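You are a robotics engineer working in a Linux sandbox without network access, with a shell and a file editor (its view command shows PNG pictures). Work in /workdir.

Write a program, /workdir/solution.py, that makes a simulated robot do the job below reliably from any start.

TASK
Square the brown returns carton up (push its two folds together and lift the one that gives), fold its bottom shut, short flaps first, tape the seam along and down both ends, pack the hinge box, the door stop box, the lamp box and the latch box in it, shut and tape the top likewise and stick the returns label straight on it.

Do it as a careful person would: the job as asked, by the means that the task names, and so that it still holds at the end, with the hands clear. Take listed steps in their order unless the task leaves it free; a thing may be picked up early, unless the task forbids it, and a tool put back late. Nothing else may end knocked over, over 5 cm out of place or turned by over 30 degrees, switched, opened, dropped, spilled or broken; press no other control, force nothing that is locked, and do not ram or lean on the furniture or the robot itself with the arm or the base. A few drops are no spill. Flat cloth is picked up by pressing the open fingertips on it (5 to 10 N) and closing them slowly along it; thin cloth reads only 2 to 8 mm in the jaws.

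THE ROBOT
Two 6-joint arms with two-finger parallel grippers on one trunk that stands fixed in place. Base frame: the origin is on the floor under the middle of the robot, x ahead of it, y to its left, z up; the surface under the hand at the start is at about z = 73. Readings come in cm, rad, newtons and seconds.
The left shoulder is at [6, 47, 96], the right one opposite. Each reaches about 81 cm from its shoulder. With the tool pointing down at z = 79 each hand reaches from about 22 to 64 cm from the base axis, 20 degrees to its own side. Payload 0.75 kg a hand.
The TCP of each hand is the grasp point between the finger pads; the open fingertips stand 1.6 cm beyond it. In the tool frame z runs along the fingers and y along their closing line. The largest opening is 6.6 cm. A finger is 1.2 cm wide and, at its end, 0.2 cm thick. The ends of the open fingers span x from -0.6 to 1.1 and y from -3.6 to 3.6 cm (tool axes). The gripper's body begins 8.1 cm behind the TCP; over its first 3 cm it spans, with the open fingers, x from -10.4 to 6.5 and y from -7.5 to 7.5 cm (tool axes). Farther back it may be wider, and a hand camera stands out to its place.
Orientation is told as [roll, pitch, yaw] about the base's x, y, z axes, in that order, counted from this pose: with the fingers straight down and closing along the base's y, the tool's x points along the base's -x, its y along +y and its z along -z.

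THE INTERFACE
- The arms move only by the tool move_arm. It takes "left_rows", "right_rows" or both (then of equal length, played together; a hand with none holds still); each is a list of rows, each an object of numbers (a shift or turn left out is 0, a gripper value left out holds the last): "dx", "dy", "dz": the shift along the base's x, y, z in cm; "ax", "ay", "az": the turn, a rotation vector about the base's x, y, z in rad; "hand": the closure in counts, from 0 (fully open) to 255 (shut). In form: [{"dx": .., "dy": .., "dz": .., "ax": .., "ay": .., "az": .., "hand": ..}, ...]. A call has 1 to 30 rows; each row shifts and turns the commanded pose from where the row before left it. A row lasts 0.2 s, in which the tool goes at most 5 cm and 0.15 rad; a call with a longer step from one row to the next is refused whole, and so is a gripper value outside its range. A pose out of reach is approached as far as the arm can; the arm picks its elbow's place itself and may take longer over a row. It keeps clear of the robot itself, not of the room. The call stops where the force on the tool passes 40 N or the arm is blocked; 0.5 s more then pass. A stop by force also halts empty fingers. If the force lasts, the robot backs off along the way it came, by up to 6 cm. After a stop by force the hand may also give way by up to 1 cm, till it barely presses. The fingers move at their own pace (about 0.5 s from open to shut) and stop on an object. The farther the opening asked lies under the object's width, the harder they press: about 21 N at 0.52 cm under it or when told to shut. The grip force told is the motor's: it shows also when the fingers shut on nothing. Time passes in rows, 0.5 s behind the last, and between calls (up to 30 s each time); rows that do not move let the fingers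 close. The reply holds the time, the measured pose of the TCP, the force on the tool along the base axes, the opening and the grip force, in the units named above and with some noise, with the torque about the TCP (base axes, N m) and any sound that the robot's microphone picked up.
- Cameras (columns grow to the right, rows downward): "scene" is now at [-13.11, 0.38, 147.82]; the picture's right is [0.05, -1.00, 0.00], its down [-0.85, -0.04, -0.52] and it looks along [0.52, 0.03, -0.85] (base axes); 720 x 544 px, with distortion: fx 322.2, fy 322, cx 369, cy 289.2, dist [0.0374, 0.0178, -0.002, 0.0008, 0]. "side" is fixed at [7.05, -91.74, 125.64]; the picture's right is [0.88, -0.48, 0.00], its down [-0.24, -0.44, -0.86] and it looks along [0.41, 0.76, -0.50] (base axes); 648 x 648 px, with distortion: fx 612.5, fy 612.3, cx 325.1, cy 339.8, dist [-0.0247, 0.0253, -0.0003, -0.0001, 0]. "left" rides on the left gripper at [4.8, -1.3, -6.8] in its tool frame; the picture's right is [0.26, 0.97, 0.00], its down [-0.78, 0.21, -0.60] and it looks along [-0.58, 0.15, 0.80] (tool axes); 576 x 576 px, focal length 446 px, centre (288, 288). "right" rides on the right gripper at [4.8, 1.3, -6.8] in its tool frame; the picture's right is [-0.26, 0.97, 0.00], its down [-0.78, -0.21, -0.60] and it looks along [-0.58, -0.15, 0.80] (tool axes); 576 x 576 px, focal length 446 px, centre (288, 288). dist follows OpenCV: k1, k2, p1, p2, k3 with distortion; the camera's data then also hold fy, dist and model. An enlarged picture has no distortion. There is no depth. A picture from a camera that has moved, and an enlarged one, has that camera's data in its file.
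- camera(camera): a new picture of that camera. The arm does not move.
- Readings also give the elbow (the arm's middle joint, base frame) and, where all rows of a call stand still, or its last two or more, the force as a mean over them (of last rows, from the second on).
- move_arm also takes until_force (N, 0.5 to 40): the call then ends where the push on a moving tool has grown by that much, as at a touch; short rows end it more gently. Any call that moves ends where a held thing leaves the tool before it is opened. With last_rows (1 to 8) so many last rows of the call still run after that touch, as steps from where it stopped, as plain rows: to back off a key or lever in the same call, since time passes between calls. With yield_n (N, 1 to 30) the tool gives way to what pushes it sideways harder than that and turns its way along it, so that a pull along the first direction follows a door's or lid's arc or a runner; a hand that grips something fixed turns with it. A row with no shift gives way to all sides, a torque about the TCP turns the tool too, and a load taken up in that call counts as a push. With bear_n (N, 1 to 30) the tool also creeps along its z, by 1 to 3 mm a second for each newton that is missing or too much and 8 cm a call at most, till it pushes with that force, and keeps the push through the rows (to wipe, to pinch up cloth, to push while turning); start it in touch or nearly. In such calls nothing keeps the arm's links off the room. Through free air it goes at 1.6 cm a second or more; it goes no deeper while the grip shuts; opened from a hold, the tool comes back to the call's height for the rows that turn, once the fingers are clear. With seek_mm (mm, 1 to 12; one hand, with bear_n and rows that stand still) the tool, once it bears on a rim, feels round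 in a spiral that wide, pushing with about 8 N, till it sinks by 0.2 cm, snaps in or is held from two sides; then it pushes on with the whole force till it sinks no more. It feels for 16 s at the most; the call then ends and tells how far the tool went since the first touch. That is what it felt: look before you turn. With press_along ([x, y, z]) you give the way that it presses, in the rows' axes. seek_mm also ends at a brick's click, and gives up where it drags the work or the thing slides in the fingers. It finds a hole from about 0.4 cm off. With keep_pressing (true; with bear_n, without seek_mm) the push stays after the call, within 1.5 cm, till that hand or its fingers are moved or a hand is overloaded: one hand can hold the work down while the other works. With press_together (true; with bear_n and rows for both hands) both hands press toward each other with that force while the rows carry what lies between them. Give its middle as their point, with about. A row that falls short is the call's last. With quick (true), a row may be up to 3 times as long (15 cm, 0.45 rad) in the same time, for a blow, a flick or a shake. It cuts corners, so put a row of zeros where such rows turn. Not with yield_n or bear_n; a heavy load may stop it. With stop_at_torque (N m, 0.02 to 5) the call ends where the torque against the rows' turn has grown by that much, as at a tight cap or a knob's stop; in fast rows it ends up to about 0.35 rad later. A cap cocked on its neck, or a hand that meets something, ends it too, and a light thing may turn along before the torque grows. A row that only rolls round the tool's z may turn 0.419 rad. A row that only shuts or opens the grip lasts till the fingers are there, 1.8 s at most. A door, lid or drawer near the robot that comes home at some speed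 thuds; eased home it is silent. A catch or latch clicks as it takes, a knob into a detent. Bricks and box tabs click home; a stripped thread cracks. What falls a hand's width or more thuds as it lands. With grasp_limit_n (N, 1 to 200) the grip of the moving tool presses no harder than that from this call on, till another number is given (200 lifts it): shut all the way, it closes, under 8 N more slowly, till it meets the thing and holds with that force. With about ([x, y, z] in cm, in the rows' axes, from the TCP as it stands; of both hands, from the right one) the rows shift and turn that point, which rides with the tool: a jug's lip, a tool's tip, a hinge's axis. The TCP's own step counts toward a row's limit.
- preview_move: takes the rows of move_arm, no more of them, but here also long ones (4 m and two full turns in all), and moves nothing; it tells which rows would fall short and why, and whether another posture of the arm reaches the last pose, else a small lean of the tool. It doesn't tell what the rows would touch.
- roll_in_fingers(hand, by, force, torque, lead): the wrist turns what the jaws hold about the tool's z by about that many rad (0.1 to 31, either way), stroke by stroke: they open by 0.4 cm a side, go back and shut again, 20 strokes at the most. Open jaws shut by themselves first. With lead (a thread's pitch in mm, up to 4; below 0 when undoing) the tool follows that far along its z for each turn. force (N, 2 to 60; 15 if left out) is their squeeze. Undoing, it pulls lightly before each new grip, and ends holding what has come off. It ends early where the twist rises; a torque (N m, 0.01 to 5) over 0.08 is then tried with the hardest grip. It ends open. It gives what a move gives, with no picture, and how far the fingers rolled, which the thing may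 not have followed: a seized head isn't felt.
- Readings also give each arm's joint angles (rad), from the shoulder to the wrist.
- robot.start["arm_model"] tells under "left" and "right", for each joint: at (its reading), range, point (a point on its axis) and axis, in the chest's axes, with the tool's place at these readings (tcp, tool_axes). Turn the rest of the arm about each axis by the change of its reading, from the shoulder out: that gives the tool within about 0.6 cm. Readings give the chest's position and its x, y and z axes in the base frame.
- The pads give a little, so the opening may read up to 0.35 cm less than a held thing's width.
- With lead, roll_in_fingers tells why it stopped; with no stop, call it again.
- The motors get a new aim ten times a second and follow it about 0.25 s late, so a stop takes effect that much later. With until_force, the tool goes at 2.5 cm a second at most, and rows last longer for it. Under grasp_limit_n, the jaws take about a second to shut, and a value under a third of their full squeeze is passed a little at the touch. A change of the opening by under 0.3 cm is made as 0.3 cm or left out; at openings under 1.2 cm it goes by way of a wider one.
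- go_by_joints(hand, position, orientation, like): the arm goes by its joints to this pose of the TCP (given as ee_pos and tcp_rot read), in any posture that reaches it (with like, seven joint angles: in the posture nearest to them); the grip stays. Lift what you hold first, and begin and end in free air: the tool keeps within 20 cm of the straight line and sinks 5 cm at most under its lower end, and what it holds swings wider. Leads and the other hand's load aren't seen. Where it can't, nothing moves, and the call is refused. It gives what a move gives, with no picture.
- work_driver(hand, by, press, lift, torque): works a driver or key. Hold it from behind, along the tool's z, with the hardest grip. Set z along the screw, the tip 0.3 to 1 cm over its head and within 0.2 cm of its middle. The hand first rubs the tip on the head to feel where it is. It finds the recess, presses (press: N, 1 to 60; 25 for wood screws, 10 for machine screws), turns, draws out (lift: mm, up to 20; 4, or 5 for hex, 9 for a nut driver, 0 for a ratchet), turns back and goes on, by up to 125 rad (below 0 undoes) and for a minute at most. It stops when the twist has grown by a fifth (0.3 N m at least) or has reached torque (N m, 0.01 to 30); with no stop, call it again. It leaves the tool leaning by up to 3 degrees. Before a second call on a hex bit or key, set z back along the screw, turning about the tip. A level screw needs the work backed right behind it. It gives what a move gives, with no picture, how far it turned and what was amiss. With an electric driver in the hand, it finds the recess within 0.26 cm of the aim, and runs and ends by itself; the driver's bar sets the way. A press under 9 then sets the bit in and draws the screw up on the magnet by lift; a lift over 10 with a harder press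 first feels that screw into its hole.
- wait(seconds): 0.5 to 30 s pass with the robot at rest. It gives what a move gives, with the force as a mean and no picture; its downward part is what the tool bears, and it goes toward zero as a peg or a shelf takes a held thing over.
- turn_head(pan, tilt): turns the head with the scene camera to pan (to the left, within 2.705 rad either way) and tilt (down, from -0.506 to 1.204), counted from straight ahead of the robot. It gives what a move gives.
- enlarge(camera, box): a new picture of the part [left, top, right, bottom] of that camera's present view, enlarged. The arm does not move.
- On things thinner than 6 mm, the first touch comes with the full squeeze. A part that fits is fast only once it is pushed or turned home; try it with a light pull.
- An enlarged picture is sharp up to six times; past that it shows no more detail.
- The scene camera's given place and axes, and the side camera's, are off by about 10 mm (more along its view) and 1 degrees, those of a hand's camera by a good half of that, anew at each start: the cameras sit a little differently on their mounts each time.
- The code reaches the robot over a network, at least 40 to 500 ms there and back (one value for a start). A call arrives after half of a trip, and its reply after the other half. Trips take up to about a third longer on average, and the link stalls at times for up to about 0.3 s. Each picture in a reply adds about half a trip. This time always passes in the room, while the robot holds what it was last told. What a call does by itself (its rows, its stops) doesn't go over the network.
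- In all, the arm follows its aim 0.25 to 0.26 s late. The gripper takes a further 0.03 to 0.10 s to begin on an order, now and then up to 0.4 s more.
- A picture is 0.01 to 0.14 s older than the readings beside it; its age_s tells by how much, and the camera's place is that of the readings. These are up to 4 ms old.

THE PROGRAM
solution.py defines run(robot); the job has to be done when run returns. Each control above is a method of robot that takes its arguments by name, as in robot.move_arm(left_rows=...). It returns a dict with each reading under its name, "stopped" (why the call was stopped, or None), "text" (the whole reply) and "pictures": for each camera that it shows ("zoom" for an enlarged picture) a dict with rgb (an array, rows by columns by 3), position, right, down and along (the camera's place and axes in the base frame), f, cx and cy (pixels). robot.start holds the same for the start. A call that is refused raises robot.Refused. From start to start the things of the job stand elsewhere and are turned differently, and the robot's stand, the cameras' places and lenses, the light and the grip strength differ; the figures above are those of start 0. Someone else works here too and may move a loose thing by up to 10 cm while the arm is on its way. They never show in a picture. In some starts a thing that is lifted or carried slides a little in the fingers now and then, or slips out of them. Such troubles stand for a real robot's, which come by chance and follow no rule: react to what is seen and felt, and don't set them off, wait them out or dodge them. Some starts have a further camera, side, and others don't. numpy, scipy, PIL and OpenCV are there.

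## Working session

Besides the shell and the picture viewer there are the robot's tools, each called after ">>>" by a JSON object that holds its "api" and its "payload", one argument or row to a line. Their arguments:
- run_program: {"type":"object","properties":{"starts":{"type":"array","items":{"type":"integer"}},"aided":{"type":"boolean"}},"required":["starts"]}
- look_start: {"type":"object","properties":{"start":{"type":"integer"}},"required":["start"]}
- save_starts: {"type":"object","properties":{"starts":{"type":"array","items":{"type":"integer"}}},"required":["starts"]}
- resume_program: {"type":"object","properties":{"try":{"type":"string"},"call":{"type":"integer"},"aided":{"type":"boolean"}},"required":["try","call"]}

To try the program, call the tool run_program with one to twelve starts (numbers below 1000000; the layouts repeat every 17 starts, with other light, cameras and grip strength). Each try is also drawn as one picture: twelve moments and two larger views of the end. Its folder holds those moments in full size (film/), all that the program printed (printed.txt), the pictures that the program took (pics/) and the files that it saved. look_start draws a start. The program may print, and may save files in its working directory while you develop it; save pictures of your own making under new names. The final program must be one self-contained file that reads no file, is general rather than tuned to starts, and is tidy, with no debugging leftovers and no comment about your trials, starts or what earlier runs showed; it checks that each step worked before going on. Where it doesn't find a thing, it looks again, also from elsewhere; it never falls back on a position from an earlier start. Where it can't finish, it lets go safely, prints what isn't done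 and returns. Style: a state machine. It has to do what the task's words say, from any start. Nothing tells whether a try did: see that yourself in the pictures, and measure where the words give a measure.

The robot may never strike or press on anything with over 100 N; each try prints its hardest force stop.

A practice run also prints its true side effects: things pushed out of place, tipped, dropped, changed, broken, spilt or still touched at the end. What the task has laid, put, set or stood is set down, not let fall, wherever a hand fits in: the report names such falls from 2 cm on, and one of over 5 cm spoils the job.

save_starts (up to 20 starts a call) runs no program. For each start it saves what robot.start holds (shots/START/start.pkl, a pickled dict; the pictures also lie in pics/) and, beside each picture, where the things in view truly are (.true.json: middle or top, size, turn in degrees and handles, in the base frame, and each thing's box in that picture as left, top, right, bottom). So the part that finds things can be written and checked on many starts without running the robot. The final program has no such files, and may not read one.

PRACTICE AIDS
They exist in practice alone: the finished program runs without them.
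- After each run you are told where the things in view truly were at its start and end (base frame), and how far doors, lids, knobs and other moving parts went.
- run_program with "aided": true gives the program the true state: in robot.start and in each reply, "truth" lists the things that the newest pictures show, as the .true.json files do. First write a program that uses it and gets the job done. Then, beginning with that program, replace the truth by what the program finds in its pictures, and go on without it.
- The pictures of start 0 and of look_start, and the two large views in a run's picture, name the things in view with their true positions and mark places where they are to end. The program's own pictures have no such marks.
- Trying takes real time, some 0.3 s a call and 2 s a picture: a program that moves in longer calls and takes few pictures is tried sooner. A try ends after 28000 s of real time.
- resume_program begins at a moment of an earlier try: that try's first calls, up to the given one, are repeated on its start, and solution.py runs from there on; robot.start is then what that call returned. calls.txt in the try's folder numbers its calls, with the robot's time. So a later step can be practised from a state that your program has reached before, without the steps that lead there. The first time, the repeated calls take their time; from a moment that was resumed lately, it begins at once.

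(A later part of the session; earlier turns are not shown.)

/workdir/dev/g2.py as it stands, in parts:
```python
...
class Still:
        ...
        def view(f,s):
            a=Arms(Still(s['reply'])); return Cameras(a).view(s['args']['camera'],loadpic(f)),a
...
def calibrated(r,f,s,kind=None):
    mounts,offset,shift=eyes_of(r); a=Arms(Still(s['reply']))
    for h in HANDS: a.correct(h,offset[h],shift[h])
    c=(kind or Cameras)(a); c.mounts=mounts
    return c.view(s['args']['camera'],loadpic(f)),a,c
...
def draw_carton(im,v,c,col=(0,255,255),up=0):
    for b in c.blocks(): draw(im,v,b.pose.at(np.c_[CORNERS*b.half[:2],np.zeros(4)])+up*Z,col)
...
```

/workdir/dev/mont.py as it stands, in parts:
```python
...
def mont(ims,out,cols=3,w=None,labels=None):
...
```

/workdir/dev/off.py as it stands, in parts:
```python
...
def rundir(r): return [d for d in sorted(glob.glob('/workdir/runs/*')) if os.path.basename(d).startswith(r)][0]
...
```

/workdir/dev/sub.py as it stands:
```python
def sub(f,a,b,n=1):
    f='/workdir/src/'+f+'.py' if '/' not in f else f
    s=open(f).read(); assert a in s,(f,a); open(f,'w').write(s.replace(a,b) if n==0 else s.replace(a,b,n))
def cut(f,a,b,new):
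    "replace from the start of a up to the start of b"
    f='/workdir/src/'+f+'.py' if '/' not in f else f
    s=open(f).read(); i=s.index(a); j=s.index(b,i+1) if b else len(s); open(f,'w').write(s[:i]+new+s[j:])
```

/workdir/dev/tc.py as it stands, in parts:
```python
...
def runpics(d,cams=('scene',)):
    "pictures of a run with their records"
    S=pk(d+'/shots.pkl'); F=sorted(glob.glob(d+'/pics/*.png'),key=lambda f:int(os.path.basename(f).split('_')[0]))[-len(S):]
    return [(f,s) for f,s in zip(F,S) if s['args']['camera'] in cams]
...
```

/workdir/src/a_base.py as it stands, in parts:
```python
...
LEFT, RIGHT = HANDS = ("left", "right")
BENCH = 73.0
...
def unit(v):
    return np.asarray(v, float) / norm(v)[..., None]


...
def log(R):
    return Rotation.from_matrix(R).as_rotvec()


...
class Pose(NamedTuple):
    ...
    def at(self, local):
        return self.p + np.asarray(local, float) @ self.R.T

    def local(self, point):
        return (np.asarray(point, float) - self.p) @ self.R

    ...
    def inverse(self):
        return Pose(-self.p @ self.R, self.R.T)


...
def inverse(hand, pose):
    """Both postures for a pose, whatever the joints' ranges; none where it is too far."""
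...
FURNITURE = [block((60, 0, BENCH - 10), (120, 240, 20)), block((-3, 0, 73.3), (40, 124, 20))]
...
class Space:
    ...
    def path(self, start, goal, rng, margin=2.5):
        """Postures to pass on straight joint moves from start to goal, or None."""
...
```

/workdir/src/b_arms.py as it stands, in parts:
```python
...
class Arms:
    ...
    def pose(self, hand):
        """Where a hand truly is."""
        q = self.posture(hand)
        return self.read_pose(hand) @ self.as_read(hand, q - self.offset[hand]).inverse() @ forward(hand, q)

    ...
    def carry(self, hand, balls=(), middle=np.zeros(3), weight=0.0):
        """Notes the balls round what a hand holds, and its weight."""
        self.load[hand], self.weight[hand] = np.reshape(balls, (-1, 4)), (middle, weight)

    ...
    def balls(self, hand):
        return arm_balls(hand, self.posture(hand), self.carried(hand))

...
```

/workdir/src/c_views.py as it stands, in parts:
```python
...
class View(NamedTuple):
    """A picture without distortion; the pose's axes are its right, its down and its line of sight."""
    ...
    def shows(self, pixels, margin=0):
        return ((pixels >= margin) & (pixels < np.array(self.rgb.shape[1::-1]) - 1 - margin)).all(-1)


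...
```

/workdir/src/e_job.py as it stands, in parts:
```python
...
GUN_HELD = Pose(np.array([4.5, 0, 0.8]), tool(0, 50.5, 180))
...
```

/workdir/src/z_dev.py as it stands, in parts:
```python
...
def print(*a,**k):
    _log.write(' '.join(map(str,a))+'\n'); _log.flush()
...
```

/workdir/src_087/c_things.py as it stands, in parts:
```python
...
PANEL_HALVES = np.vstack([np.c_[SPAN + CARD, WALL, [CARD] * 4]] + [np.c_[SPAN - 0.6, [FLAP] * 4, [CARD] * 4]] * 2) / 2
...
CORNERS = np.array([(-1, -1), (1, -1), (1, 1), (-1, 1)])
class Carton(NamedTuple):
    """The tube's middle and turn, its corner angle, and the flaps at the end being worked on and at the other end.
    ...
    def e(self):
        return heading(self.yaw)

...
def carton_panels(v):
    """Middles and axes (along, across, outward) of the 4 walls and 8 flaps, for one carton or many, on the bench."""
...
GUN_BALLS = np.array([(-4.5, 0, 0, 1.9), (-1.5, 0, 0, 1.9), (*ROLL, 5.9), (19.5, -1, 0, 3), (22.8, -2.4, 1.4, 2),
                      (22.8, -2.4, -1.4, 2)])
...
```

View /workdir/v/a.png

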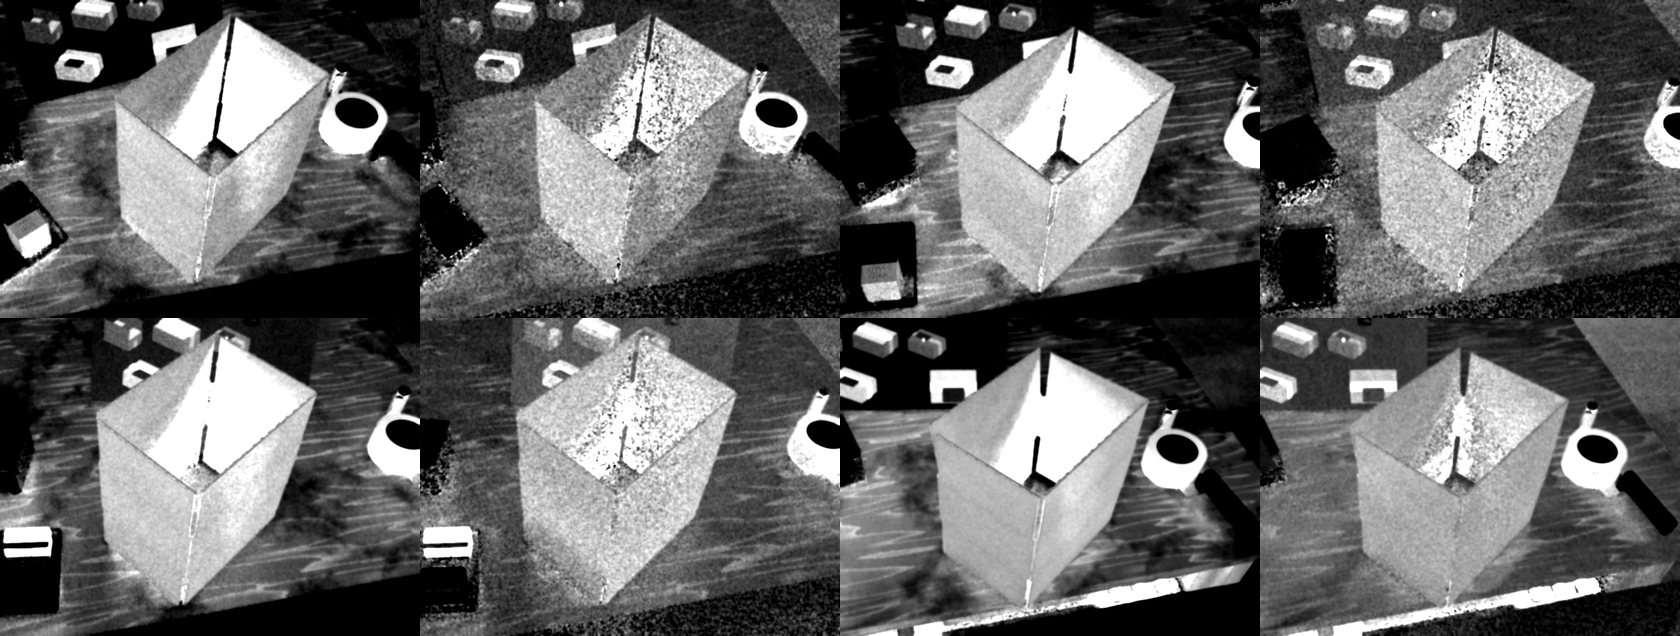

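```bash
cd /workdir; cat > src/d_fit.py <<'E'


# ---------------------------------------------------------------- fitting shapes to pictures

def hues(rgb):
    """Red against green, green against blue, and brightness, all in logarithms, which shadows hardly change."""
    r, g, b = cv2.split(np.log(rgb.astype(np.float32) + 3))
    return np.stack([r - g, g - b, (r + g + b) / 3], -1)


def blur(image, sigma):
    return cv2.GaussianBlur(image, (0, 0), sigma)


def widen(mask, by):
    return cv2.dilate(np.uint8(mask), np.ones((2 * by + 1,) * 2, np.uint8)) > 0


def ramp(value, low, high):
    return np.clip((value - low) / (high - low), 0, 1)


class Sight:
    """A picture's colours, counted from those of the bench, and where the robot and what it holds are in the way."""

    def __init__(self, view, tint, balls):
        small = cv2.resize(view.rgb, None, fx=0.5, fy=0.5, interpolation=cv2.INTER_AREA)
        self.view = view = View(small, view.pose, view.f / 2, (view.centre - 0.5) / 2)
        self.red, self.warm, self.light = cv2.split(hues(blur(small.astype(np.float32), 0.8)) - tint)
        screen = np.zeros(small.shape[:2], np.uint8)
        for centre, radius in zip(*balls):
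            depth = view.pose.local(centre)[2]
            if depth > 5:
                cv2.circle(screen, view.pixels(centre).astype(int), int(view.f * (1.2 * radius + 1) / depth), 1, -1)
        ledge = FURNITURE[1].pose.at(np.c_[CORNERS * FURNITURE[1].half[:2], [FURNITURE[1].half[2]] * 4])
        cv2.fillConvexPoly(screen, view.pixels(np.maximum(ledge, (5, -62, 0)) + X).astype(np.int32), 1)
        grey = (self.red < -0.065) | (self.warm < -0.1) | (self.red < 0.04) & (self.light < -0.9)
        self.screen, self.hidden = screen > 0, widen((screen > 0) & grey, 2)
        self.orange = (self.red > 0.24) & (self.light > -1.3)

    def edges(self, where):
        """How clear an edge each pixel lies on, as a vector at twice the angle of its normal."""
        logs = np.log(blur(self.view.rgb.astype(np.float32), 0.6) + 12)
        channels = np.stack([logs.mean(-1), 2.5 * blur(logs[..., 0] - logs[..., 1], 0.7)], -1)
        dy, dx = np.gradient(channels, axis=(0, 1))
        a, b, energy = (blur(v.sum(-1), 0.6) for v in (dx * dx - dy * dy, 2 * dx * dy, dx * dx + dy * dy))
        return np.stack([a, b], -1) * (where / (2.5 * blur(energy, 2.5) + 0.03 ** 2))[..., None]


class Fit:
    """Scores shapes by the votes of the pixels that their faces cover, and by the edges found along their lines."""

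    def __init__(self, sight, votes, edges, unseen, shrink=2):
        self.view, self.shrink = sight.view, shrink
        self.votes = [cv2.resize(np.float32(v), None, fx=1 / shrink, fy=1 / shrink, interpolation=cv2.INTER_AREA)
                      for v in votes]
        maps = np.dstack([edges, ~unseen]).astype(np.float32)
        self.maps = {sigma: blur(maps, sigma) * np.float32([*[np.hypot(1, sigma / 1.2) ** 0.7] * 2, 1])
                     for sigma in (0.3, 1.3, 3)}

    def scale(self, points):
        return self.view.f / self.view.pose.local(points)[..., 2].mean()

    def cover(self, faces, kind=0):
        """The votes, by the square cm, under each shape's convex faces."""
        pixels = np.round(((self.view.pixels(faces) + 0.5) / self.shrink - 0.5) * 16).astype(np.int32)
        votes, sums = self.votes[kind], []
        for shape in pixels:
            mask = np.zeros(votes.shape, np.uint8)
            for polygon in shape:
                cv2.fillConvexPoly(mask, polygon, 1, cv2.LINE_8, 4)
            sums.append(cv2.mean(votes, mask)[0] * cv2.countNonZero(mask))
        return np.array(sums) * (self.shrink / self.scale(faces)) ** 2

    def support(self, points, steps, weights, sigma):
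        """The cm of edge found, and the cm in view, along short steps at the points of each shape."""
        pixels = self.view.pixels(points)
        dx, dy = np.moveaxis(self.view.pixels(points + steps) - pixels, -1, 0)
        a, b, seen = cv2.split(cv2.remap(self.maps[sigma], pixels.astype(np.float32), None, cv2.INTER_LINEAR))
        length = np.hypot(dx, dy) + 1e-6
        weights = weights * seen * length / self.scale(points)
        return (weights * (a * (dy * dy - dx * dx) - 2 * b * dx * dy) / length ** 2).sum(-1), weights.sum(-1)

    def panels(self, middles, frames, halves, weights, sigma, count=6):
        """The cover and support of shapes made of thin panels, which may hide one another's four edges."""
        corners = middles[..., None, :] + (CORNERS * halves[:, None, :2]) @ np.swapaxes(frames[..., :2], -1, -2)
        steps = np.repeat((np.roll(corners, -1, -2) - corners)[..., None, :] / count, count, -2)
        points = (corners[..., None, :] + (np.arange(count)[:, None] + 0.5) * steps).reshape(len(middles), -1, 3)
        weights = np.repeat(np.broadcast_to(weights, corners.shape[:-1]).reshape(len(middles), -1), count, -1)
        used = weights.any(0)
        points, steps, weights = points[:, used], steps.reshape(points.shape)[:, used], weights[:, used]
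        into = np.swapaxes(frames, -1, -2).astype(np.float32)
        eye = into @ np.float32(self.view.pose.p - middles)[..., None]
        rays = into @ np.swapaxes(np.float32(points - self.view.pose.p), -1, -2)[:, None]
        behind = (eye[..., 2, :] + rays[..., 2, :]) * np.sign(eye[..., 2, :]) < -0.28
        share = -eye[..., 2, :] / np.where(behind, rays[..., 2, :], 1)
        for axis in (0, 1):
            behind &= abs(eye[..., axis, :] + share * rays[..., axis, :]) < halves[:, axis, None].astype(np.float32)
        return (self.cover(corners), *self.support(points, steps, weights * ~behind.any(1), sigma))


def worth(cover, found, in_view):
    return 0.4 * cover + found - 0.2 * in_view


def climb(score, start, spread, sigmas, rng, count=70):
    """Draws trials round a guess and closes in on the best ones, with ever sharper edges."""
    free = np.flatnonzero(spread)
    best, mean, shape = start, start, np.diag(np.asarray(spread, float)[free] ** 2)
    for sigma in sigmas:
        trials = np.tile(mean, (count, 1))
        trials[2:, free] += rng.normal(size=(count - 2, len(free))) @ np.linalg.cholesky(shape).T
        trials[1] = best
        elite = trials[np.argsort(-score(trials, sigma))[:count // 7]]
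        steps = (elite - mean)[:, free]
        best, mean = elite[0], elite.mean(0)
        shape = 0.25 * shape + 0.75 * (0.5 * steps.T @ steps / len(steps) + 0.5 * np.cov(steps.T))
    return best


def scan(score, start, index, values, sigma):
    """The best of the values for one of the numbers."""
    trials = np.tile(start, (len(values) + 1, 1))
    trials[1:, index] = values
    return trials[np.argmax(score(trials, sigma))]
E
cat > src/d_look.py <<'E'


class CartonFit(Fit):
    def __init__(self, sight, rng):
        unsure = sight.hidden | sight.orange | (sight.light < -2.2)
        brown = ramp(sight.red, 0.02, 0.075)
        super().__init__(sight, [(2 * brown - 1) * ~unsure], sight.edges(blur(np.float32(widen(blur(brown, 1.5) > 0.6, 3)), 1)),
                         sight.hidden | widen(sight.orange & sight.screen, 2))
        self.rng = rng

    def parts(self, cartons, sigma):
        """A fold shows as an edge only as far as it is bent."""
        weights = np.ones((len(cartons), 12, 4))
        weights[:, :4, 1::2], weights[:, 4:, 0] = 0.5, 0
        weights[:, :4, 2], weights[:, :4, 0] = ramp(abs(cartons[:, 5:9]), 0, 40), ramp(abs(cartons[:, 9:]), 0, 40)
        return self.panels(*carton_panels(cartons), PANEL_HALVES, weights, sigma)

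    def refine(self, guess, doubts):
        """The carton that fits best, where each of its numbers may be off by about its doubt."""
        guess, doubts = np.array(guess), np.array(doubts, float)

        def score(cartons, sigma):
            return worth(*self.parts(cartons, sigma)) - np.log1p(((cartons - guess) / (doubts + 1e-6)) ** 2).sum(-1)

        best = climb(score, guess, doubts * (np.arange(13) < 5), [3] * 5, self.rng)
        for sigma, spread in ((1.3, (0.6, 0.6, 2, 2, 2, 4, 4, 4, 4)), (0.3, (0.15, 0.15, 0.5, 0.7, 0.7, 1.5, 1.5, 1.5, 1.5))):
            for flap in 5 + np.flatnonzero(doubts[5:9]):
                best = scan(score, best, flap, np.arange(-30, 96 if flap < 7 else 140, 2.5), 1.3)
            best = climb(score, best, np.minimum(doubts, spread + (0,) * 4), [sigma] * 5, self.rng)
        return Carton(*best)
E
cat > dev/v1.py <<'E'
# offline test of the carton fit on recorded pictures
import os; os.environ['EYES']='1'; os.environ['OMP_NUM_THREADS']='1'; os.environ['OPENBLAS_NUM_THREADS']='1'
exec(open('/workdir/dev/g2.py').read()); cv2.setNumThreads(1)
np.set_printoptions(precision=1)
import re
def tint_of(r):
    P=[(f,s) for f,s in runpics(rundir(r)) if s['state']=='survey' and s['call']=='enlarge'][:8]
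    grid=np.array([(x,y,BENCH) for x in range(30,75) for y in range(-55,55)],float); out=[]
    for f,s in P:
        v=calibrated(r,f,s)[0]; px=v.pixels(grid); px=px[v.shows(px)].astype(int); out.append(hues(blur(v.rgb.astype(np.float32),2))[px[:,1],px[:,0]])
    out=np.concatenate(out); wood=(out[:,0]>.06)&(out[:,0]<.3)&(out[:,1]>.12); wood&=out[:,2]>np.median(out[wood,2])
    return np.median(out[wood],0).astype(np.float32)
def logged(r):
    out={}
    for l in open(rundir(r)+'/log.txt',errors='ignore'):
        m=re.match(r'\s+carton n=(\d+) (.*)',l)
        if m:
            x=list(map(float,re.findall(r'-?\d+\.?\d*',m[2]))); out[int(m[1])]=(Carton(*x[:13]),x[13])
    return out
def both_balls(a): return [np.concatenate(p) for p in zip(a.balls(LEFT),a.balls(RIGHT))]
def cases(runs):
    for r in runs:
        L=logged(r); tint=tint_of(r)
        for f,s in runpics(rundir(r)):
            if s['n'] in L and s['call']=='enlarge': yield r,f,s,tint,*L[s['n']]
RUNS=[os.path.basename(d) for d in sorted(glob.glob('/workdir/runs/096*'))]
E
cat > /tmp/x.py <<'E'
exec(open('/workdir/dev/v1.py').read())
rng=np.random.default_rng(1); E=[]; bad=[]; t0=time.process_time(); last=None
for r,f,s,tint,c,up in cases(RUNS):
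    if (r,s['state'])==last or rng.random()<.5: continue
    last=r,s['state']; v,a,_=calibrated(r,f,s)
    if s['state'].startswith('tape_'): a.carry(RIGHT,np.c_[GUN_HELD.inverse().at(GUN_BALLS[:,:3]),GUN_BALLS[:,3]])
    F=CartonFit(Sight(v,tint,both_balls(a)),rng); lying=c.corner<18 and abs(c.roll)>45
    d=np.array([3,3,6,0,4,*[0 if lying else 12]*4,0,0,0,0.]); g=np.array(c)+rng.normal(size=13)*d*.7
    o=F.refine(g,d); e=np.array(o)-c; E.append(e[:9]); p=[x[0] for x in F.parts(np.array([o]),.3)]; pt=[x[0] for x in F.parts(np.array([c]),.3)]
    if (abs(e[:9])>[.5,.5,1.5,9,2.5,6,6,6,6]).any():
        print(r[9:],s['n'],s['state'],e[:9],f'up {up} fit {worth(*p):.0f} true {worth(*pt):.0f}',np.array(c[4:9]).round()); im=v.rgb.copy(); draw_carton(im,v,o); cv2.putText(im,f"{r[9:]} {s['n']}",(5,30),0,1.1,(255,255,0),2); bad.append(im)
E=np.array(E); np.set_printoptions(precision=2); print(len(E),(time.process_time()-t0)/len(E),'s\n',np.median(E,0),np.percentile(abs(E),[50,90],axis=0))
mont(bad[:12],'/workdir/v/a.png',4,450)
E
time python3 /tmp/x.py
```

```text
10 241 check_long_flaps [  0.   -0.2  -0.    0.   -0.9  -1.8  -1.3   7.5 -48.1] up 0.1 fit 268 true 245 [92. 90. 90. 90. 90.]
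10 272 tape_right_end [-0.1  0.3 -0.5  0.   3.6  1.4  3.1  3.8  4.6] up 0.1 fit 214 true 207 [92. 90. 90. 90. 90.]
10 310 check_tape [ -0.    0.1  -0.3   0.    0.8  -3.3 -19.8   3.   -2. ] up 0.1 fit 294 true 278 [92. 90. 90. 90. 90.]
10 316 lay_on_side [  0.    0.1  -0.3   0.    0.3  -5.6 -19.6   0.1   3.3] up 0.1 fit 298 true 280 [92. 90. 90. 90. 90.]
10 414 pack [ -0.2   0.1  -0.7   0.   -0.5   2.4  -1.9   3.5 -21.6] up 0.0 fit 268 true 236 [88. -1. -1. -1.  0.]
10 591 hold_left_flap [-0.8  0.7 -0.4  0.  -2.7  2.3 -2.7 -3.5 -4. ] up 0.0 fit 180 true 182 [88. -1. -1. 46. 47.]
10 668 tape_right_end [-0.4  0.5  0.8  0.   4.5 -5.4  0.3  2.6  3.4] up 0.0 fit 164 true 145 [88. 90. 90. 90. 90.]
10 710 check_tape [ -0.1   0.    0.3   0.   -0.3  -5.9   0.4   3.5 -50.3] up -0.0 fit 224 true 210 [88. 90. 90. 90. 90.]
11 260 hold_left_flap [-0.2 -0.1  0.5  0.  -0.4  2.3 -3.2 14.2 -0.8] up 0.1 fit 250 true 218 [88. -1. -0. 48. 42.]
11 323 tape_right_end [  0.1  -0.3  -0.2   0.   -0.5  -1.6  -0.6  -0.6 -47.6] up 0.1 fit 254 true 233 [92. 90. 90. 90. 90.]
11 522 tape_right_end [ 0.  -0.1 -0.4  0.  -1.  -4.  -1.   0.5  9.5] up 0.1 fit 212 true 202 [92. 90. 90. 90. 90.]
11 739 tape_right_end [-0.1  0.1 -0.1  0.   2.8 -2.6 -0.7  7.7  1.5] up 0.1 fit 204 true 195 [92. 90. 90. 90. 90.]
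11 764 recover [-0.1  0.  -0.3  0.   0.  -1.6 -0.1  8.5  2.6] up 0.1 fit 322 true 313 [92. 90. 90. 90. 90.]
11 769 hold_long_flaps [ -0.1   0.2  -0.5   0.    1.6  -5.7 -20.4   2.1  -2.9] up 0.1 fit 230 true 222 [92. 90. 90. 90. 90.]
11 774 check_long_flaps [ -0.2   0.2  -0.5   0.    2.   -1.5 -84.4   3.5 -50.1] up 0.1 fit 217 true 207 [92. 90. 90. 90. 90.]
11 804 tape_right_end [  0.2  -0.4  -1.    0.   -1.9  -4.5 -81.   13.7  -3.7] up 0.1 fit 204 true 192 [92. 90. 90. 90. 90.]
12 264 tape_right_end [ 0.3 -0.4 -0.   0.  -2.7 -2.3 -1.3  2.4  4.6] up 0.1 fit 215 true 207 [92. 90. 90. 90. 90.]
12 362 check_long_flaps [ 0.1 -0.  -0.5  0.   0.2 -4.3 -0.7  9.4  3.5] up 0.1 fit 219 true 214 [92. 90. 90. 90. 90.]
12 438 tape_right_end [ -0.    0.2  -0.3   0.    1.8  -2.7 -20.3   6.8  -1.4] up 0.1 fit 214 true 208 [92. 90. 90. 90. 90.]
12 505 recover [  0.    0.1  -0.1   0.    0.5  -2.2 -19.8   1.3   3.2] up 0.0 fit 291 true 271 [92. 90. 90. 90. 90.]
12 510 hold_long_flaps [ -0.    0.1  -0.1   0.    1.7   1.2 -20.2   1.9   4.4] up 0.0 fit 231 true 218 [92. 90. 90. 90. 90.]
12 515 check_long_flaps [  0.    0.   -0.4   0.    0.7  -2.7 -20.4  12.2   5. ] up 0.0 fit 199 true 187 [92. 90. 90. 90. 90.]
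12 528 tape_right_end [ -0.    0.   -0.1   0.    1.1  19.9 -20.1   5.3 -48.8] up 0.0 fit 202 true 179 [92. 90. 90. 90. 90.]
12 571 recover [ -0.    0.1  -0.2   0.    0.7  -3.7 -19.9   2.7  -1.9] up 0.0 fit 289 true 271 [92. 90. 90. 90. 90.]
12 572 hold_long_flaps [ -0.    0.1  -0.4   0.   -0.2  -9.  -20.3   0.7   6.2] up 0.0 fit 285 true 271 [92. 90. 90. 90. 90.]
12 587 check_long_flaps [  0.3  -0.5  -0.3   0.   -2.9  -5.2 -22.4  -0.8 -41.8] up 0.1 fit 181 true 169 [92. 90. 90. 90. 90.]
12 613 hold_long_flaps [ -0.1   0.   -0.2   0.    0.7  -1.4 -22.   17.6   4.6] up 0.1 fit 270 true 256 [92. 90. 90. 90. 90.]
12 699 recover [ -0.1   0.1  -0.8   0.    0.4  -5.7 -23.4   2.4 -45.6] up 0.1 fit 272 true 249 [92. 90. 90. 90. 90.]
12 700 hold_long_flaps [ -0.    0.   -0.8   0.   -0.5  -8.4 -23.6  -4.9 -45.4] up 0.1 fit 267 true 249 [92. 90. 90. 90. 90.]
12 709 check_long_flaps [  0.2  -0.3  -0.6   0.   -1.8  -6.3 -24.1  -3.4 -44.5] up 0.1 fit 184 true 165 [92. 90. 90. 90. 90.]
13 274 check_long_flaps [  0.2  -0.1   0.3   0.   -0.5  -2.2   0.4   2.4 -47.2] up 0.0 fit 261 true 234 [92. 90. 90. 90. 90.]
13 288 tape_right_end [  0.2  -0.2   0.5   0.   -0.9  -0.9  -0.6   5.  -46.5] up 0.1 fit 268 true 231 [92. 90. 90. 90. 90.]
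13 321 hold_long_flaps [-0.  -0.1  0.5  0.   0.2  0.3 -1.1  6.1 -1.1] up 0.1 fit 298 true 284 [90. 53. 53. 88. 88.]
13 344 tape_right_end [  0.2  -0.1   0.8   0.    0.2  -0.9   0.1   3.3 -46.3] up 0.1 fit 262 true 227 [90. 90. 90. 90. 90.]
13 385 check_long_flaps [  0.1  -0.3   0.1   0.   -1.1  -2.5   0.8   1.8 -45.4] up 0.1 fit 260 true 231 [90. 90. 90. 90. 90.]
13 399 tape_right_end [  0.2  -0.3   0.    0.   -0.2  -1.4   0.    2.4 -44.8] up 0.1 fit 252 true 224 [90. 90. 90. 90. 90.]
13 440 check_long_flaps [  0.2  -0.2   0.4   0.   -1.4  -2.1   2.    2.1 -44.5] up 0.1 fit 264 true 231 [90. 90. 90. 90. 90.]
13 454 tape_right_end [  0.1  -0.3   0.3   0.   -1.   -2.9   1.8  -1.8 -44.3] up 0.1 fit 246 true 222 [90. 90. 90. 90. 90.]
13 495 check_long_flaps [  0.3  -0.2   0.6   0.   -0.5  -1.8   0.5  22.2 -44.5] up 0.1 fit 267 true 224 [90. 90. 90. 90. 90.]
13 509 tape_right_end [  0.1  -0.3   0.5   0.   -1.3  -4.9   0.6  -1.6 -44.3] up 0.0 fit 246 true 217 [90. 90. 90. 90. 90.]
13 542 hold_long_flaps [ 0.1 -0.1  0.3  0.   0.6  8.6 -0.3 -2.3 -1. ] up 0.1 fit 294 true 281 [90. 52. 53. 88. 89.]
13 550 check_long_flaps [  0.2  -0.2   0.5   0.   -0.8  -1.7   0.3   0.3 -44.2] up 0.1 fit 267 true 228 [90. 90. 90. 90. 90.]
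13 596 hold_long_flaps [ 0.1 -0.  -0.   0.  -0.2 -1.5 -0.  37.2 -6.8] up 0.1 fit 292 true 285 [90. 52. 53. 88. 89.]
13 636 check_long_flaps [  0.1  -0.1   0.2   0.   -0.4  -2.7  -0.7  -0.8 -45. ] up 0.1 fit 270 true 242 [90. 90. 90. 90. 90.]
13 711 lay_on_side [  0.2  -0.1   0.5   0.   -0.3  -5.4  -0.2   0.1 -45.3] up 0.1 fit 297 true 262 [90. 90. 90. 90. 90.]
13 742 set_upright [ -0.1   0.    0.3   0.   -0.1  -2.9  77.1 -33.3  -1.2] up 0.0 fit 353 true 303 [90.  1. -1. -1.  0.]
13 956 hold_left_flap [-0.1 -0.1  0.2  0.  -0.4  3.1 -2.1 10.6 -1.5] up 0.0 fit 204 true 180 [90. -1. -1. 47. 48.]
13 987 fold_far_flap [ -0.9   0.4  -1.4   0.   -3.9   5.2  -8.7 -25.   -8.3] up 0.0 fit 103 true 108 [90.  0. 90. 90. 90.]
13 1003 check_long_flaps [  0.2  -0.2   0.4   0.   -0.4  -1.4   0.    1.1 -49.1] up 0.0 fit 225 true 187 [90. 90. 90. 90. 90.]
13 1017 tape_right_end [  0.2  -0.3   0.5   0.   -0.7  -1.8   0.3   1.  -48.8] up 0.0 fit 221 true 180 [90. 90. 90. 90. 90.]
13 1071 check_tape [  0.1  -0.1   0.5   0.   -0.3  -7.1  -0.7   1.2 -49.9] up -0.0 fit 236 true 207 [90. 90. 90. 90. 90.]
13 1088 lay_label [  0.    0.    0.8   0.   -0.9 -10.4  -1.1  -3.8 -51. ] up -0.0 fit 141 true 122 [90. 90. 90. 90. 90.]
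13 1136 press_label [  0.1  -0.2   0.6   0.   -0.4  -1.9   2.7   3.4 -49.7] up -0.0 fit 189 true 161 [90. 90. 90. 90. 90.]
4 323 hold_left_flap [ -0.6  -0.1   1.5   0.   -1.4   3.9  -4.8 -13.5  -3.3] up 0.1 fit 193 true 196 [ 88.  -2. -10.  49.  48.]
4 449 lay_on_side [ -0.1   0.   -0.3   0.    0.8  -5.4 -21.6  -3.3  -1.7] up 0.1 fit 276 true 262 [92. 90. 90. 90. 90.]
4 479 set_upright [ -0.1  -0.1   0.1   0.   -0.2  -2.2   1.7 -33.3  -1. ] up -0.0 fit 345 true 304 [88.  0. -1. -1.  1.]
4 688 square_up [ -0.1   0.1  -0.2   0.   -0.2   1.2 -32.9   2.3  -1.4] up 0.0 fit 241 true 219 [88. -1. -2. -1. 41.]
4 724 fold_far_flap [  0.1  -0.2  -0.1   0.    0.8   0.5 -35.2  -2.7   1.2] up 0.0 fit 195 true 176 [88. -1. -0. 91. 92.]
4 784 tape_left_end [-0.   0.   0.7  0.  -0.3 -6.9 -1.4  4.1  0.6] up 0.0 fit 251 true 238 [88. 90. 90. 90. 92.]
4 885 press_label [  0.   -0.1   0.3   0.   -0.4  -4.4  -0.    3.4 -51.3] up -0.0 fit 180 true 153 [88. 90. 90. 90. 92.]
5 261 tape_right_end [-0.2 -0.4  1.2  0.  -2.  -7.8 -3.3 -2.1  4.1] up 0.1 fit 200 true 184 [92. 90. 90. 90. 90.]
5 309 lay_on_side [  0.2  -0.4  -0.5   0.    1.6   5.5 -19.9   0.9  -1.4] up 0.1 fit 235 true 192 [92. 90. 90. 90. 90.]
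5 594 hold_left_flap [-0.2 -0.3  0.4  0.   0.9  3.9 -3.1 11.  -2.4] up 0.0 fit 199 true 157 [88. -2. -1. 45. 48.]
5 626 fold_far_flap [ -1.    0.4  -1.9   0.   -3.9   5.4 -10.6  12.1   3.8] up -0.0 fit 97 true 90 [88. -1. 90. 90. 90.]
5 656 tape_right_end [  0.2  -0.5   0.7   0.   -0.2  -3.6   0.7   4.7 -49.6] up -0.0 fit 216 true 167 [88. 90. 90. 90. 90.]
7 97 open_up [-0.7 -0.  -1.9  0.   3.3  0.   0.   0.   0. ] up 0.0 fit 413 true 427 [ 2.  0.  0.  0. -0.]
9 283 tape_right_end [  0.2  -0.4   0.3   0.    0.4  -1.8   1.9   4.4 -46.6] up 0.1 fit 263 true 233 [92. 90. 90. 90. 90.]
9 339 check_tape [ -0.   -0.2   0.4   0.    0.8   0.  -20.3   4.1   3. ] up 0.1 fit 289 true 247 [92. 90. 90. 90. 90.]
9 356 lay_on_side [  0.1   0.    0.1   0.    0.8 -23.5 -14.9   0.1  -2.2] up 0.1 fit 308 true 252 [92. 90. 90. 90. 90.]
9 421 stow [-1.8 -1.2 -9.7  0.  10.  -2.7 -8.8  3.1 -3.7] up 0.0 fit 273 true 261 [88.  1. -1. -1.  1.]
9 595 hold_left_flap [ -0.7  -1.    4.8   0.   -1.  -19.8 -13.7  -6.8  -0.2] up 0.0 fit 142 true 173 [88.  1. -1. 44. 48.]
9 657 tape_right_end [ -0.   -0.3   0.1   0.   -0.5  -5.   -1.   -2.1 -49.1] up 0.0 fit 204 true 176 [88. 90. 90. 90. 90.]
9 727 lay_label [ -5.1  -4.6 -23.3   0.   -0.4 -54.  -77.    2.4  -6. ] up -0.0 fit 118 true 86 [88. 90. 90. 90. 90.]
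185 0.15203458185945945 s
 [-0.06 -0.05 -0.13  0.    0.3   0.   -0.72  1.75 -0.99] [[ 0.13  0.1   0.31  0.    0.7   2.15  1.19  2.38  2.03]
 [ 0.3   0.35  0.73  0.    1.78  5.52 20.03  6.5  45.39]]
real	0m29.393s
user	0m28.955s
sys	0m0.308s
```

```bash
cd /workdir; cat > /tmp/e.py <<'E'
exec(open('/workdir/dev/sub.py').read())
sub('d_fit','''        corners = middles[..., None, :] +''','''        facing = (frames[..., 2] * unit(self.view.pose.p - middles)).sum(-1)
        middles = middles + frames[..., 2] * (halves[:, 2] * np.clip(4 * facing, -1, 1))[..., None]
        weights = weights * np.where([True, False, False, False], 1, ramp(abs(facing), 0.02, 0.16)[..., None])
        corners = middles[..., None, :] +''')
sub('d_fit','np.repeat(np.broadcast_to(weights, corners.shape[:-1]).reshape(len(middles), -1), count, -1)','np.repeat(weights.reshape(len(middles), -1), count, -1)')
sub('d_fit','self.orange = (self.red > 0.24) & (self.light > -1.3)','self.orange = (self.red > 0.17 - 0.11 * np.minimum(self.light, -0.3)) & (self.light > -1.4)')
sub('d_look','sight.hidden | widen(sight.orange & sight.screen, 2))','sight.hidden | widen(sight.orange, 3))')
sub('d_look','''            return worth(*self.parts(cartons, sigma)) - np.log1p(((cartons - guess) / (doubts + 1e-6)) ** 2).sum(-1)
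''','''            crossed = np.minimum(cartons[:, 5:7].max(1) - 20, 82 - cartons[:, 7:9].min(1))
            return (worth(*self.parts(cartons, sigma)) - 2 * np.maximum(crossed, 0)
                    - 8 * np.log1p(((cartons - guess) / (doubts + 1e-6)) ** 2 / 2).sum(-1))
''')
sub('d_look','''        best = climb(score, guess, doubts * (np.arange(13) < 5), [3] * 5, self.rng)
''','''        best = climb(score, guess, doubts * (np.arange(13) < 5), [3] * 6, self.rng, 120)
''')
sub('d_look','[sigma] * 5, self.rng)','[sigma] * 6, self.rng, 120)')
E
python3 /tmp/e.py
cat > dev/v2.py <<'E'
exec(open('/workdir/dev/v1.py').read())
rng=np.random.default_rng(1); E=[]; bad=[]; t0=time.process_time(); last=None; Q=[]
for k,(r,f,s,tint,c,up) in enumerate(cases(RUNS)):
    if (r,s['state'])==last or k%2 or r[-2:] in('12','13') and 400<s['n']<700: continue
    last=r,s['state']; v,a,_=calibrated(r,f,s)
    if s['state'].startswith('tape_'): a.carry(RIGHT,np.c_[GUN_HELD.inverse().at(GUN_BALLS[:,:3]),GUN_BALLS[:,3]])
    S=Sight(v,tint,both_balls(a)); F=CartonFit(S,rng); lying=c.corner<18 and abs(c.roll)>45
    d=np.array([3,3,6,0,4 if c.left<80 else 1.5,*[0 if lying else 12]*4,0,0,0,0.]); g=np.array(c)+rng.normal(size=13)*d*.6
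    o=F.refine(g,d); e=np.array(o)-c; p=[x[0] for x in F.parts(np.array([o]),.3)]; pt=[x[0] for x in F.parts(np.array([c]),.3)]
    e[7:9]*=c.near<30; E.append(e[:9])
    if (abs(e[:9])>[.5,.5,1.5,9,2.5,6,6,12,12]).any():
        print(r[9:],s['n'],s['state'],e[:9],f'up {up} fit {worth(*p):.0f} true {worth(*pt):.0f}',np.array(c[4:9]).round()); im=v.rgb.copy()
        m=cv2.resize(np.uint8(S.hidden)+2*np.uint8(S.orange&~S.hidden),im.shape[1::-1],interpolation=0); im[m==1]//=np.uint8([1,1,1]); im[m==1,2]=110; im[m==2,1]=0
        draw_carton(im,v,o); cv2.putText(im,f"{r[9:]} {s['n']}",(5,30),0,1.1,(255,255,0),2); bad.append(im)
E=np.array(E); np.set_printoptions(precision=2); print(len(E),(time.process_time()-t0)/len(E),'s\n',np.median(E,0),np.percentile(abs(E),[50,90],axis=0))
mont(bad[:12],'/workdir/v/a.png',4,450)
E
time python3 dev/v2.py
```

```text
10 207 hold_left_flap [  0.1   0.1  -0.3   0.    0.6   1.6  -2.1 -18.6   1.1] up 0.1 fit 214 true 188 [ 88.  -0.  -1. 102.  48.]
10 227 fold_far_flap [ 0.6 -0.1 -0.5  0.   0.2  0.4  4.8  3.   6.1] up 0.0 fit 156 true 115 [92.  1. 90. 90. 90.]
10 316 lay_on_side [ 0.3 -0.  -0.1  0.  -0.9  0.   7.   0.   0. ] up 0.1 fit 281 true 252 [92. 90. 90. 90. 90.]
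10 591 hold_left_flap [ 0.5 -0.1 -0.   0.   1.8 -0.1  0.1 -6.3  2.6] up 0.0 fit 189 true 164 [88. -1. -1. 46. 47.]
11 409 tape_right_end [  0.2  -0.1  -0.1   0.   -0.1   1.9 -15.2   0.    0. ] up 0.1 fit 205 true 199 [92. 90. 90. 90. 90.]
11 804 tape_right_end [  0.3  -0.2   0.    0.   -1.   -1.6 -19.3   0.   -0. ] up 0.1 fit 195 true 198 [92. 90. 90. 90. 90.]
4 206 drag_flat [ 0.2 -0.2  0.   0.  -3.2  0.   0.   0.   0. ] up 0.0 fit 410 true 407 [ 2.  0.  0.  0. -0.]
4 257 stand_up [ -4.4   8.9 -18.4   0.   -0.9  -5.8  -0.2  -4.   -1.8] up 0.1 fit 244 true 198 [22.  0. -9.  0. -0.]
4 443 check_tape [ 0.2 -0.1 -0.2  0.   0.4  4.9  7.9  0.   0. ] up 0.1 fit 271 true 261 [92. 90. 90. 90. 90.]
5 226 check_long_flaps [ 0.3 -0.6 -0.3  0.  -1.   0.7  1.7  0.  -0. ] up 0.1 fit 238 true 213 [92. 90. 90. 90. 90.]
5 261 tape_right_end [-0.1 -0.4  0.8  0.  -0.6 -3.7 11.4  0.   0. ] up 0.1 fit 194 true 176 [92. 90. 90. 90. 90.]
5 339 set_upright [-0.6 -0.1  1.   0.  -0.5 -6.5  0.1  7.2  0.1] up -0.0 fit 272 true 228 [88.  1.  0. -1.  0.]
9 245 fold_far_flap [-0.  -0.3  0.5  0.  -0.8  2.8 -4.4 14.4  1.2] up 0.1 fit 228 true 206 [ 91.  -0.  -1. 108.  87.]
201 0.2604567527064677 s
 [ 0.1  -0.08 -0.04  0.    0.42  0.99  0.    0.    0.  ] [[0.17 0.11 0.27 0.   0.55 1.65 2.1  0.   0.  ]
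 [0.36 0.32 0.63 0.   1.3  3.61 3.94 3.3  3.19]]
real	0m53.729s
user	0m53.115s
sys	0m0.391s
```

View /workdir/v/a.png

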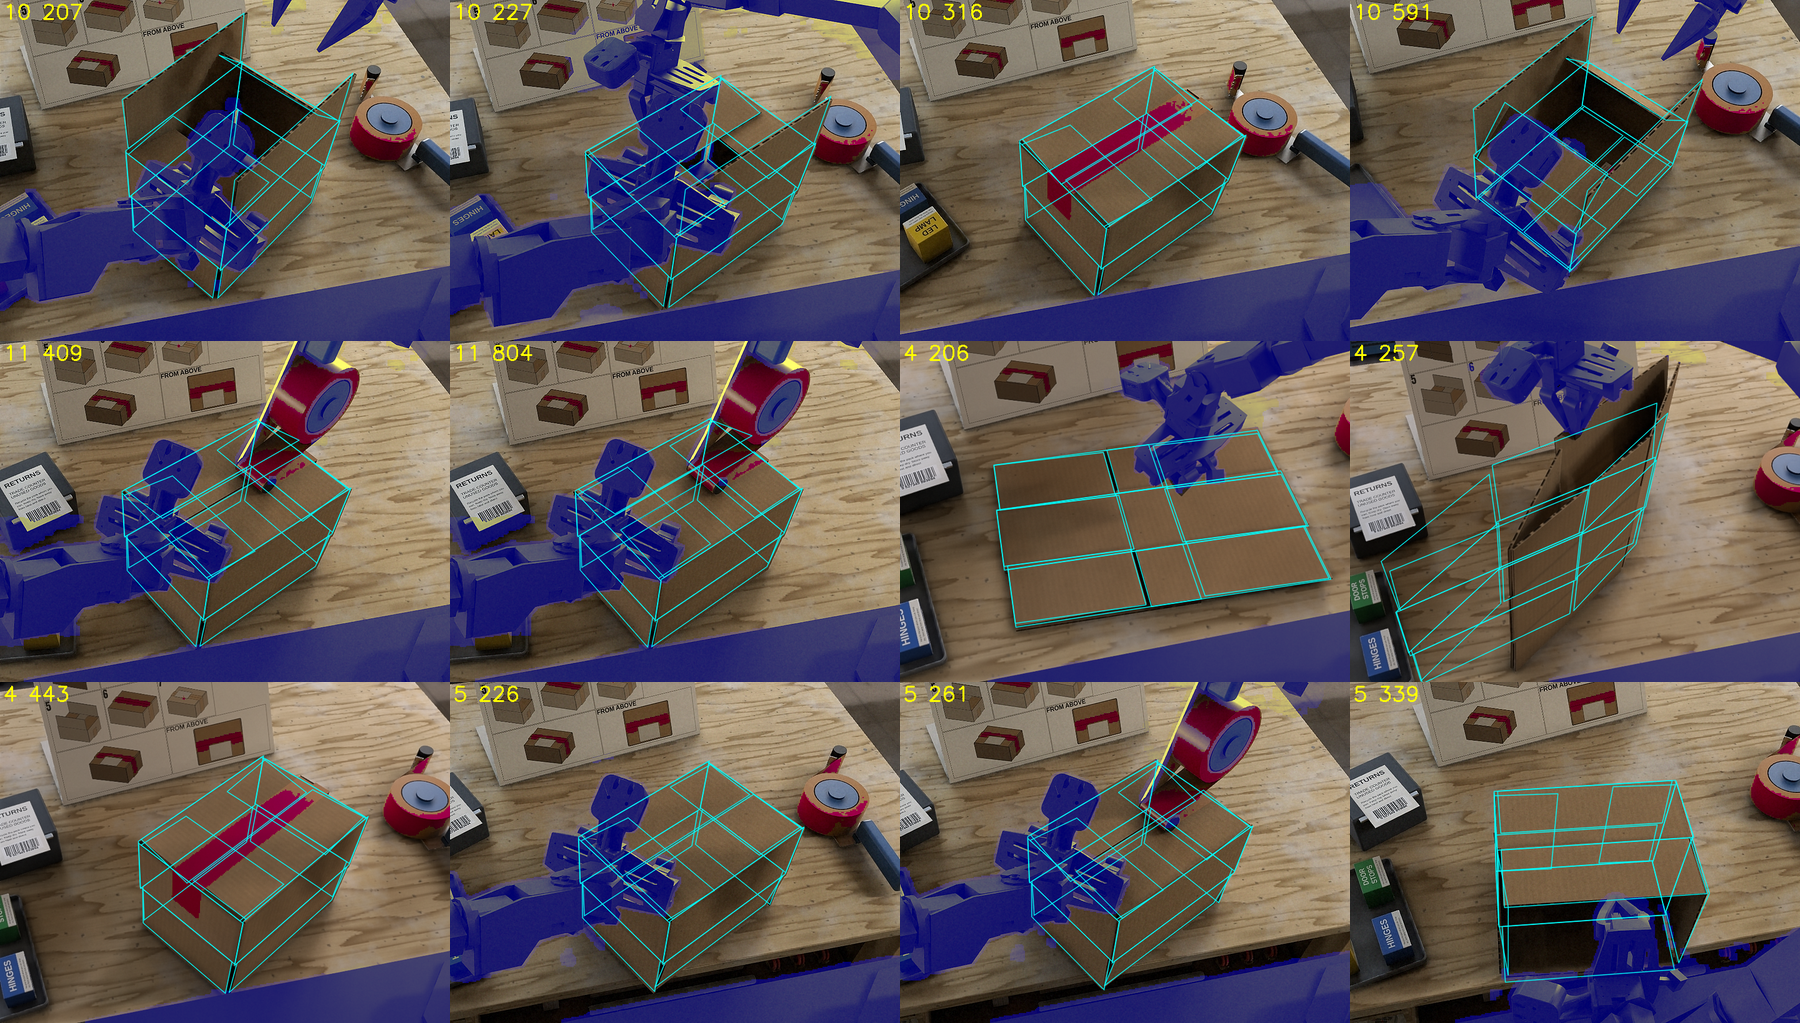

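```bash
cd /workdir; cat > /tmp/x.py <<'E'
exec(open('/workdir/dev/v1.py').read())
out=[]; done=set(); np.set_printoptions(precision=3)
for r,f,s,tint,c,up in cases(RUNS):
    if s['state']=='drag_flat' and (r,0) not in done:
        done.add((r,0)); v,a,_=calibrated(r,f,s); S=Sight(v,tint,both_balls(a)); px=S.view.pixels(c.pose.at(np.random.uniform(-1,1,(300,3))*(18,0,11))).astype(int)
        print(r,tint,np.percentile(S.red[px[:,1],px[:,0]],[10,50,90]),np.median(S.warm[px[:,1],px[:,0]]),np.median(S.light[px[:,1],px[:,0]]))
    if s['state']=='stand_up' and abs(c.roll)<30 and r not in done:
        done.add(r); v,a,_=calibrated(r,f,s); F=CartonFit(Sight(v,tint,both_balls(a)),None)
        out.append(np.uint8(127+127*F.votes[0])[...,None].repeat(3,-1))
        if r.endswith('t4'): m=F.maps[.3]; out.append(np.uint8(np.clip(128+m*[160,160,0],0,255)))
mont(out,'/workdir/v/a.png',4,400)
E
python3 /tmp/x.py
```

```text
096_start10 [0.118 0.243 4.751] [0.097 0.107 0.121] 0.09565711 -0.24301457
096_start11 [0.117 0.237 4.81 ] [0.118 0.13  0.14 ] 0.12186241 -0.26970935
096_start12 [0.115 0.22  4.891] [0.087 0.112 0.127] 0.09671402 -0.4055159
096_start13 [0.112 0.253 4.915] [0.086 0.107 0.12 ] 0.08835006 -0.1808672
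096_start4 [0.132 0.21  4.819] [0.12  0.13  0.158] 0.1251514 -0.4030757
096_start5 [0.123 0.241 4.75 ] [0.116 0.127 0.138] 0.11157298 -0.2540257
096_start7 [0.122 0.231 5.079] [0.123 0.133 0.145] 0.1324637 -0.28788352
096_start9 [0.103 0.241 4.775] [0.103 0.13  0.151] 0.12975454 -0.4321208
```

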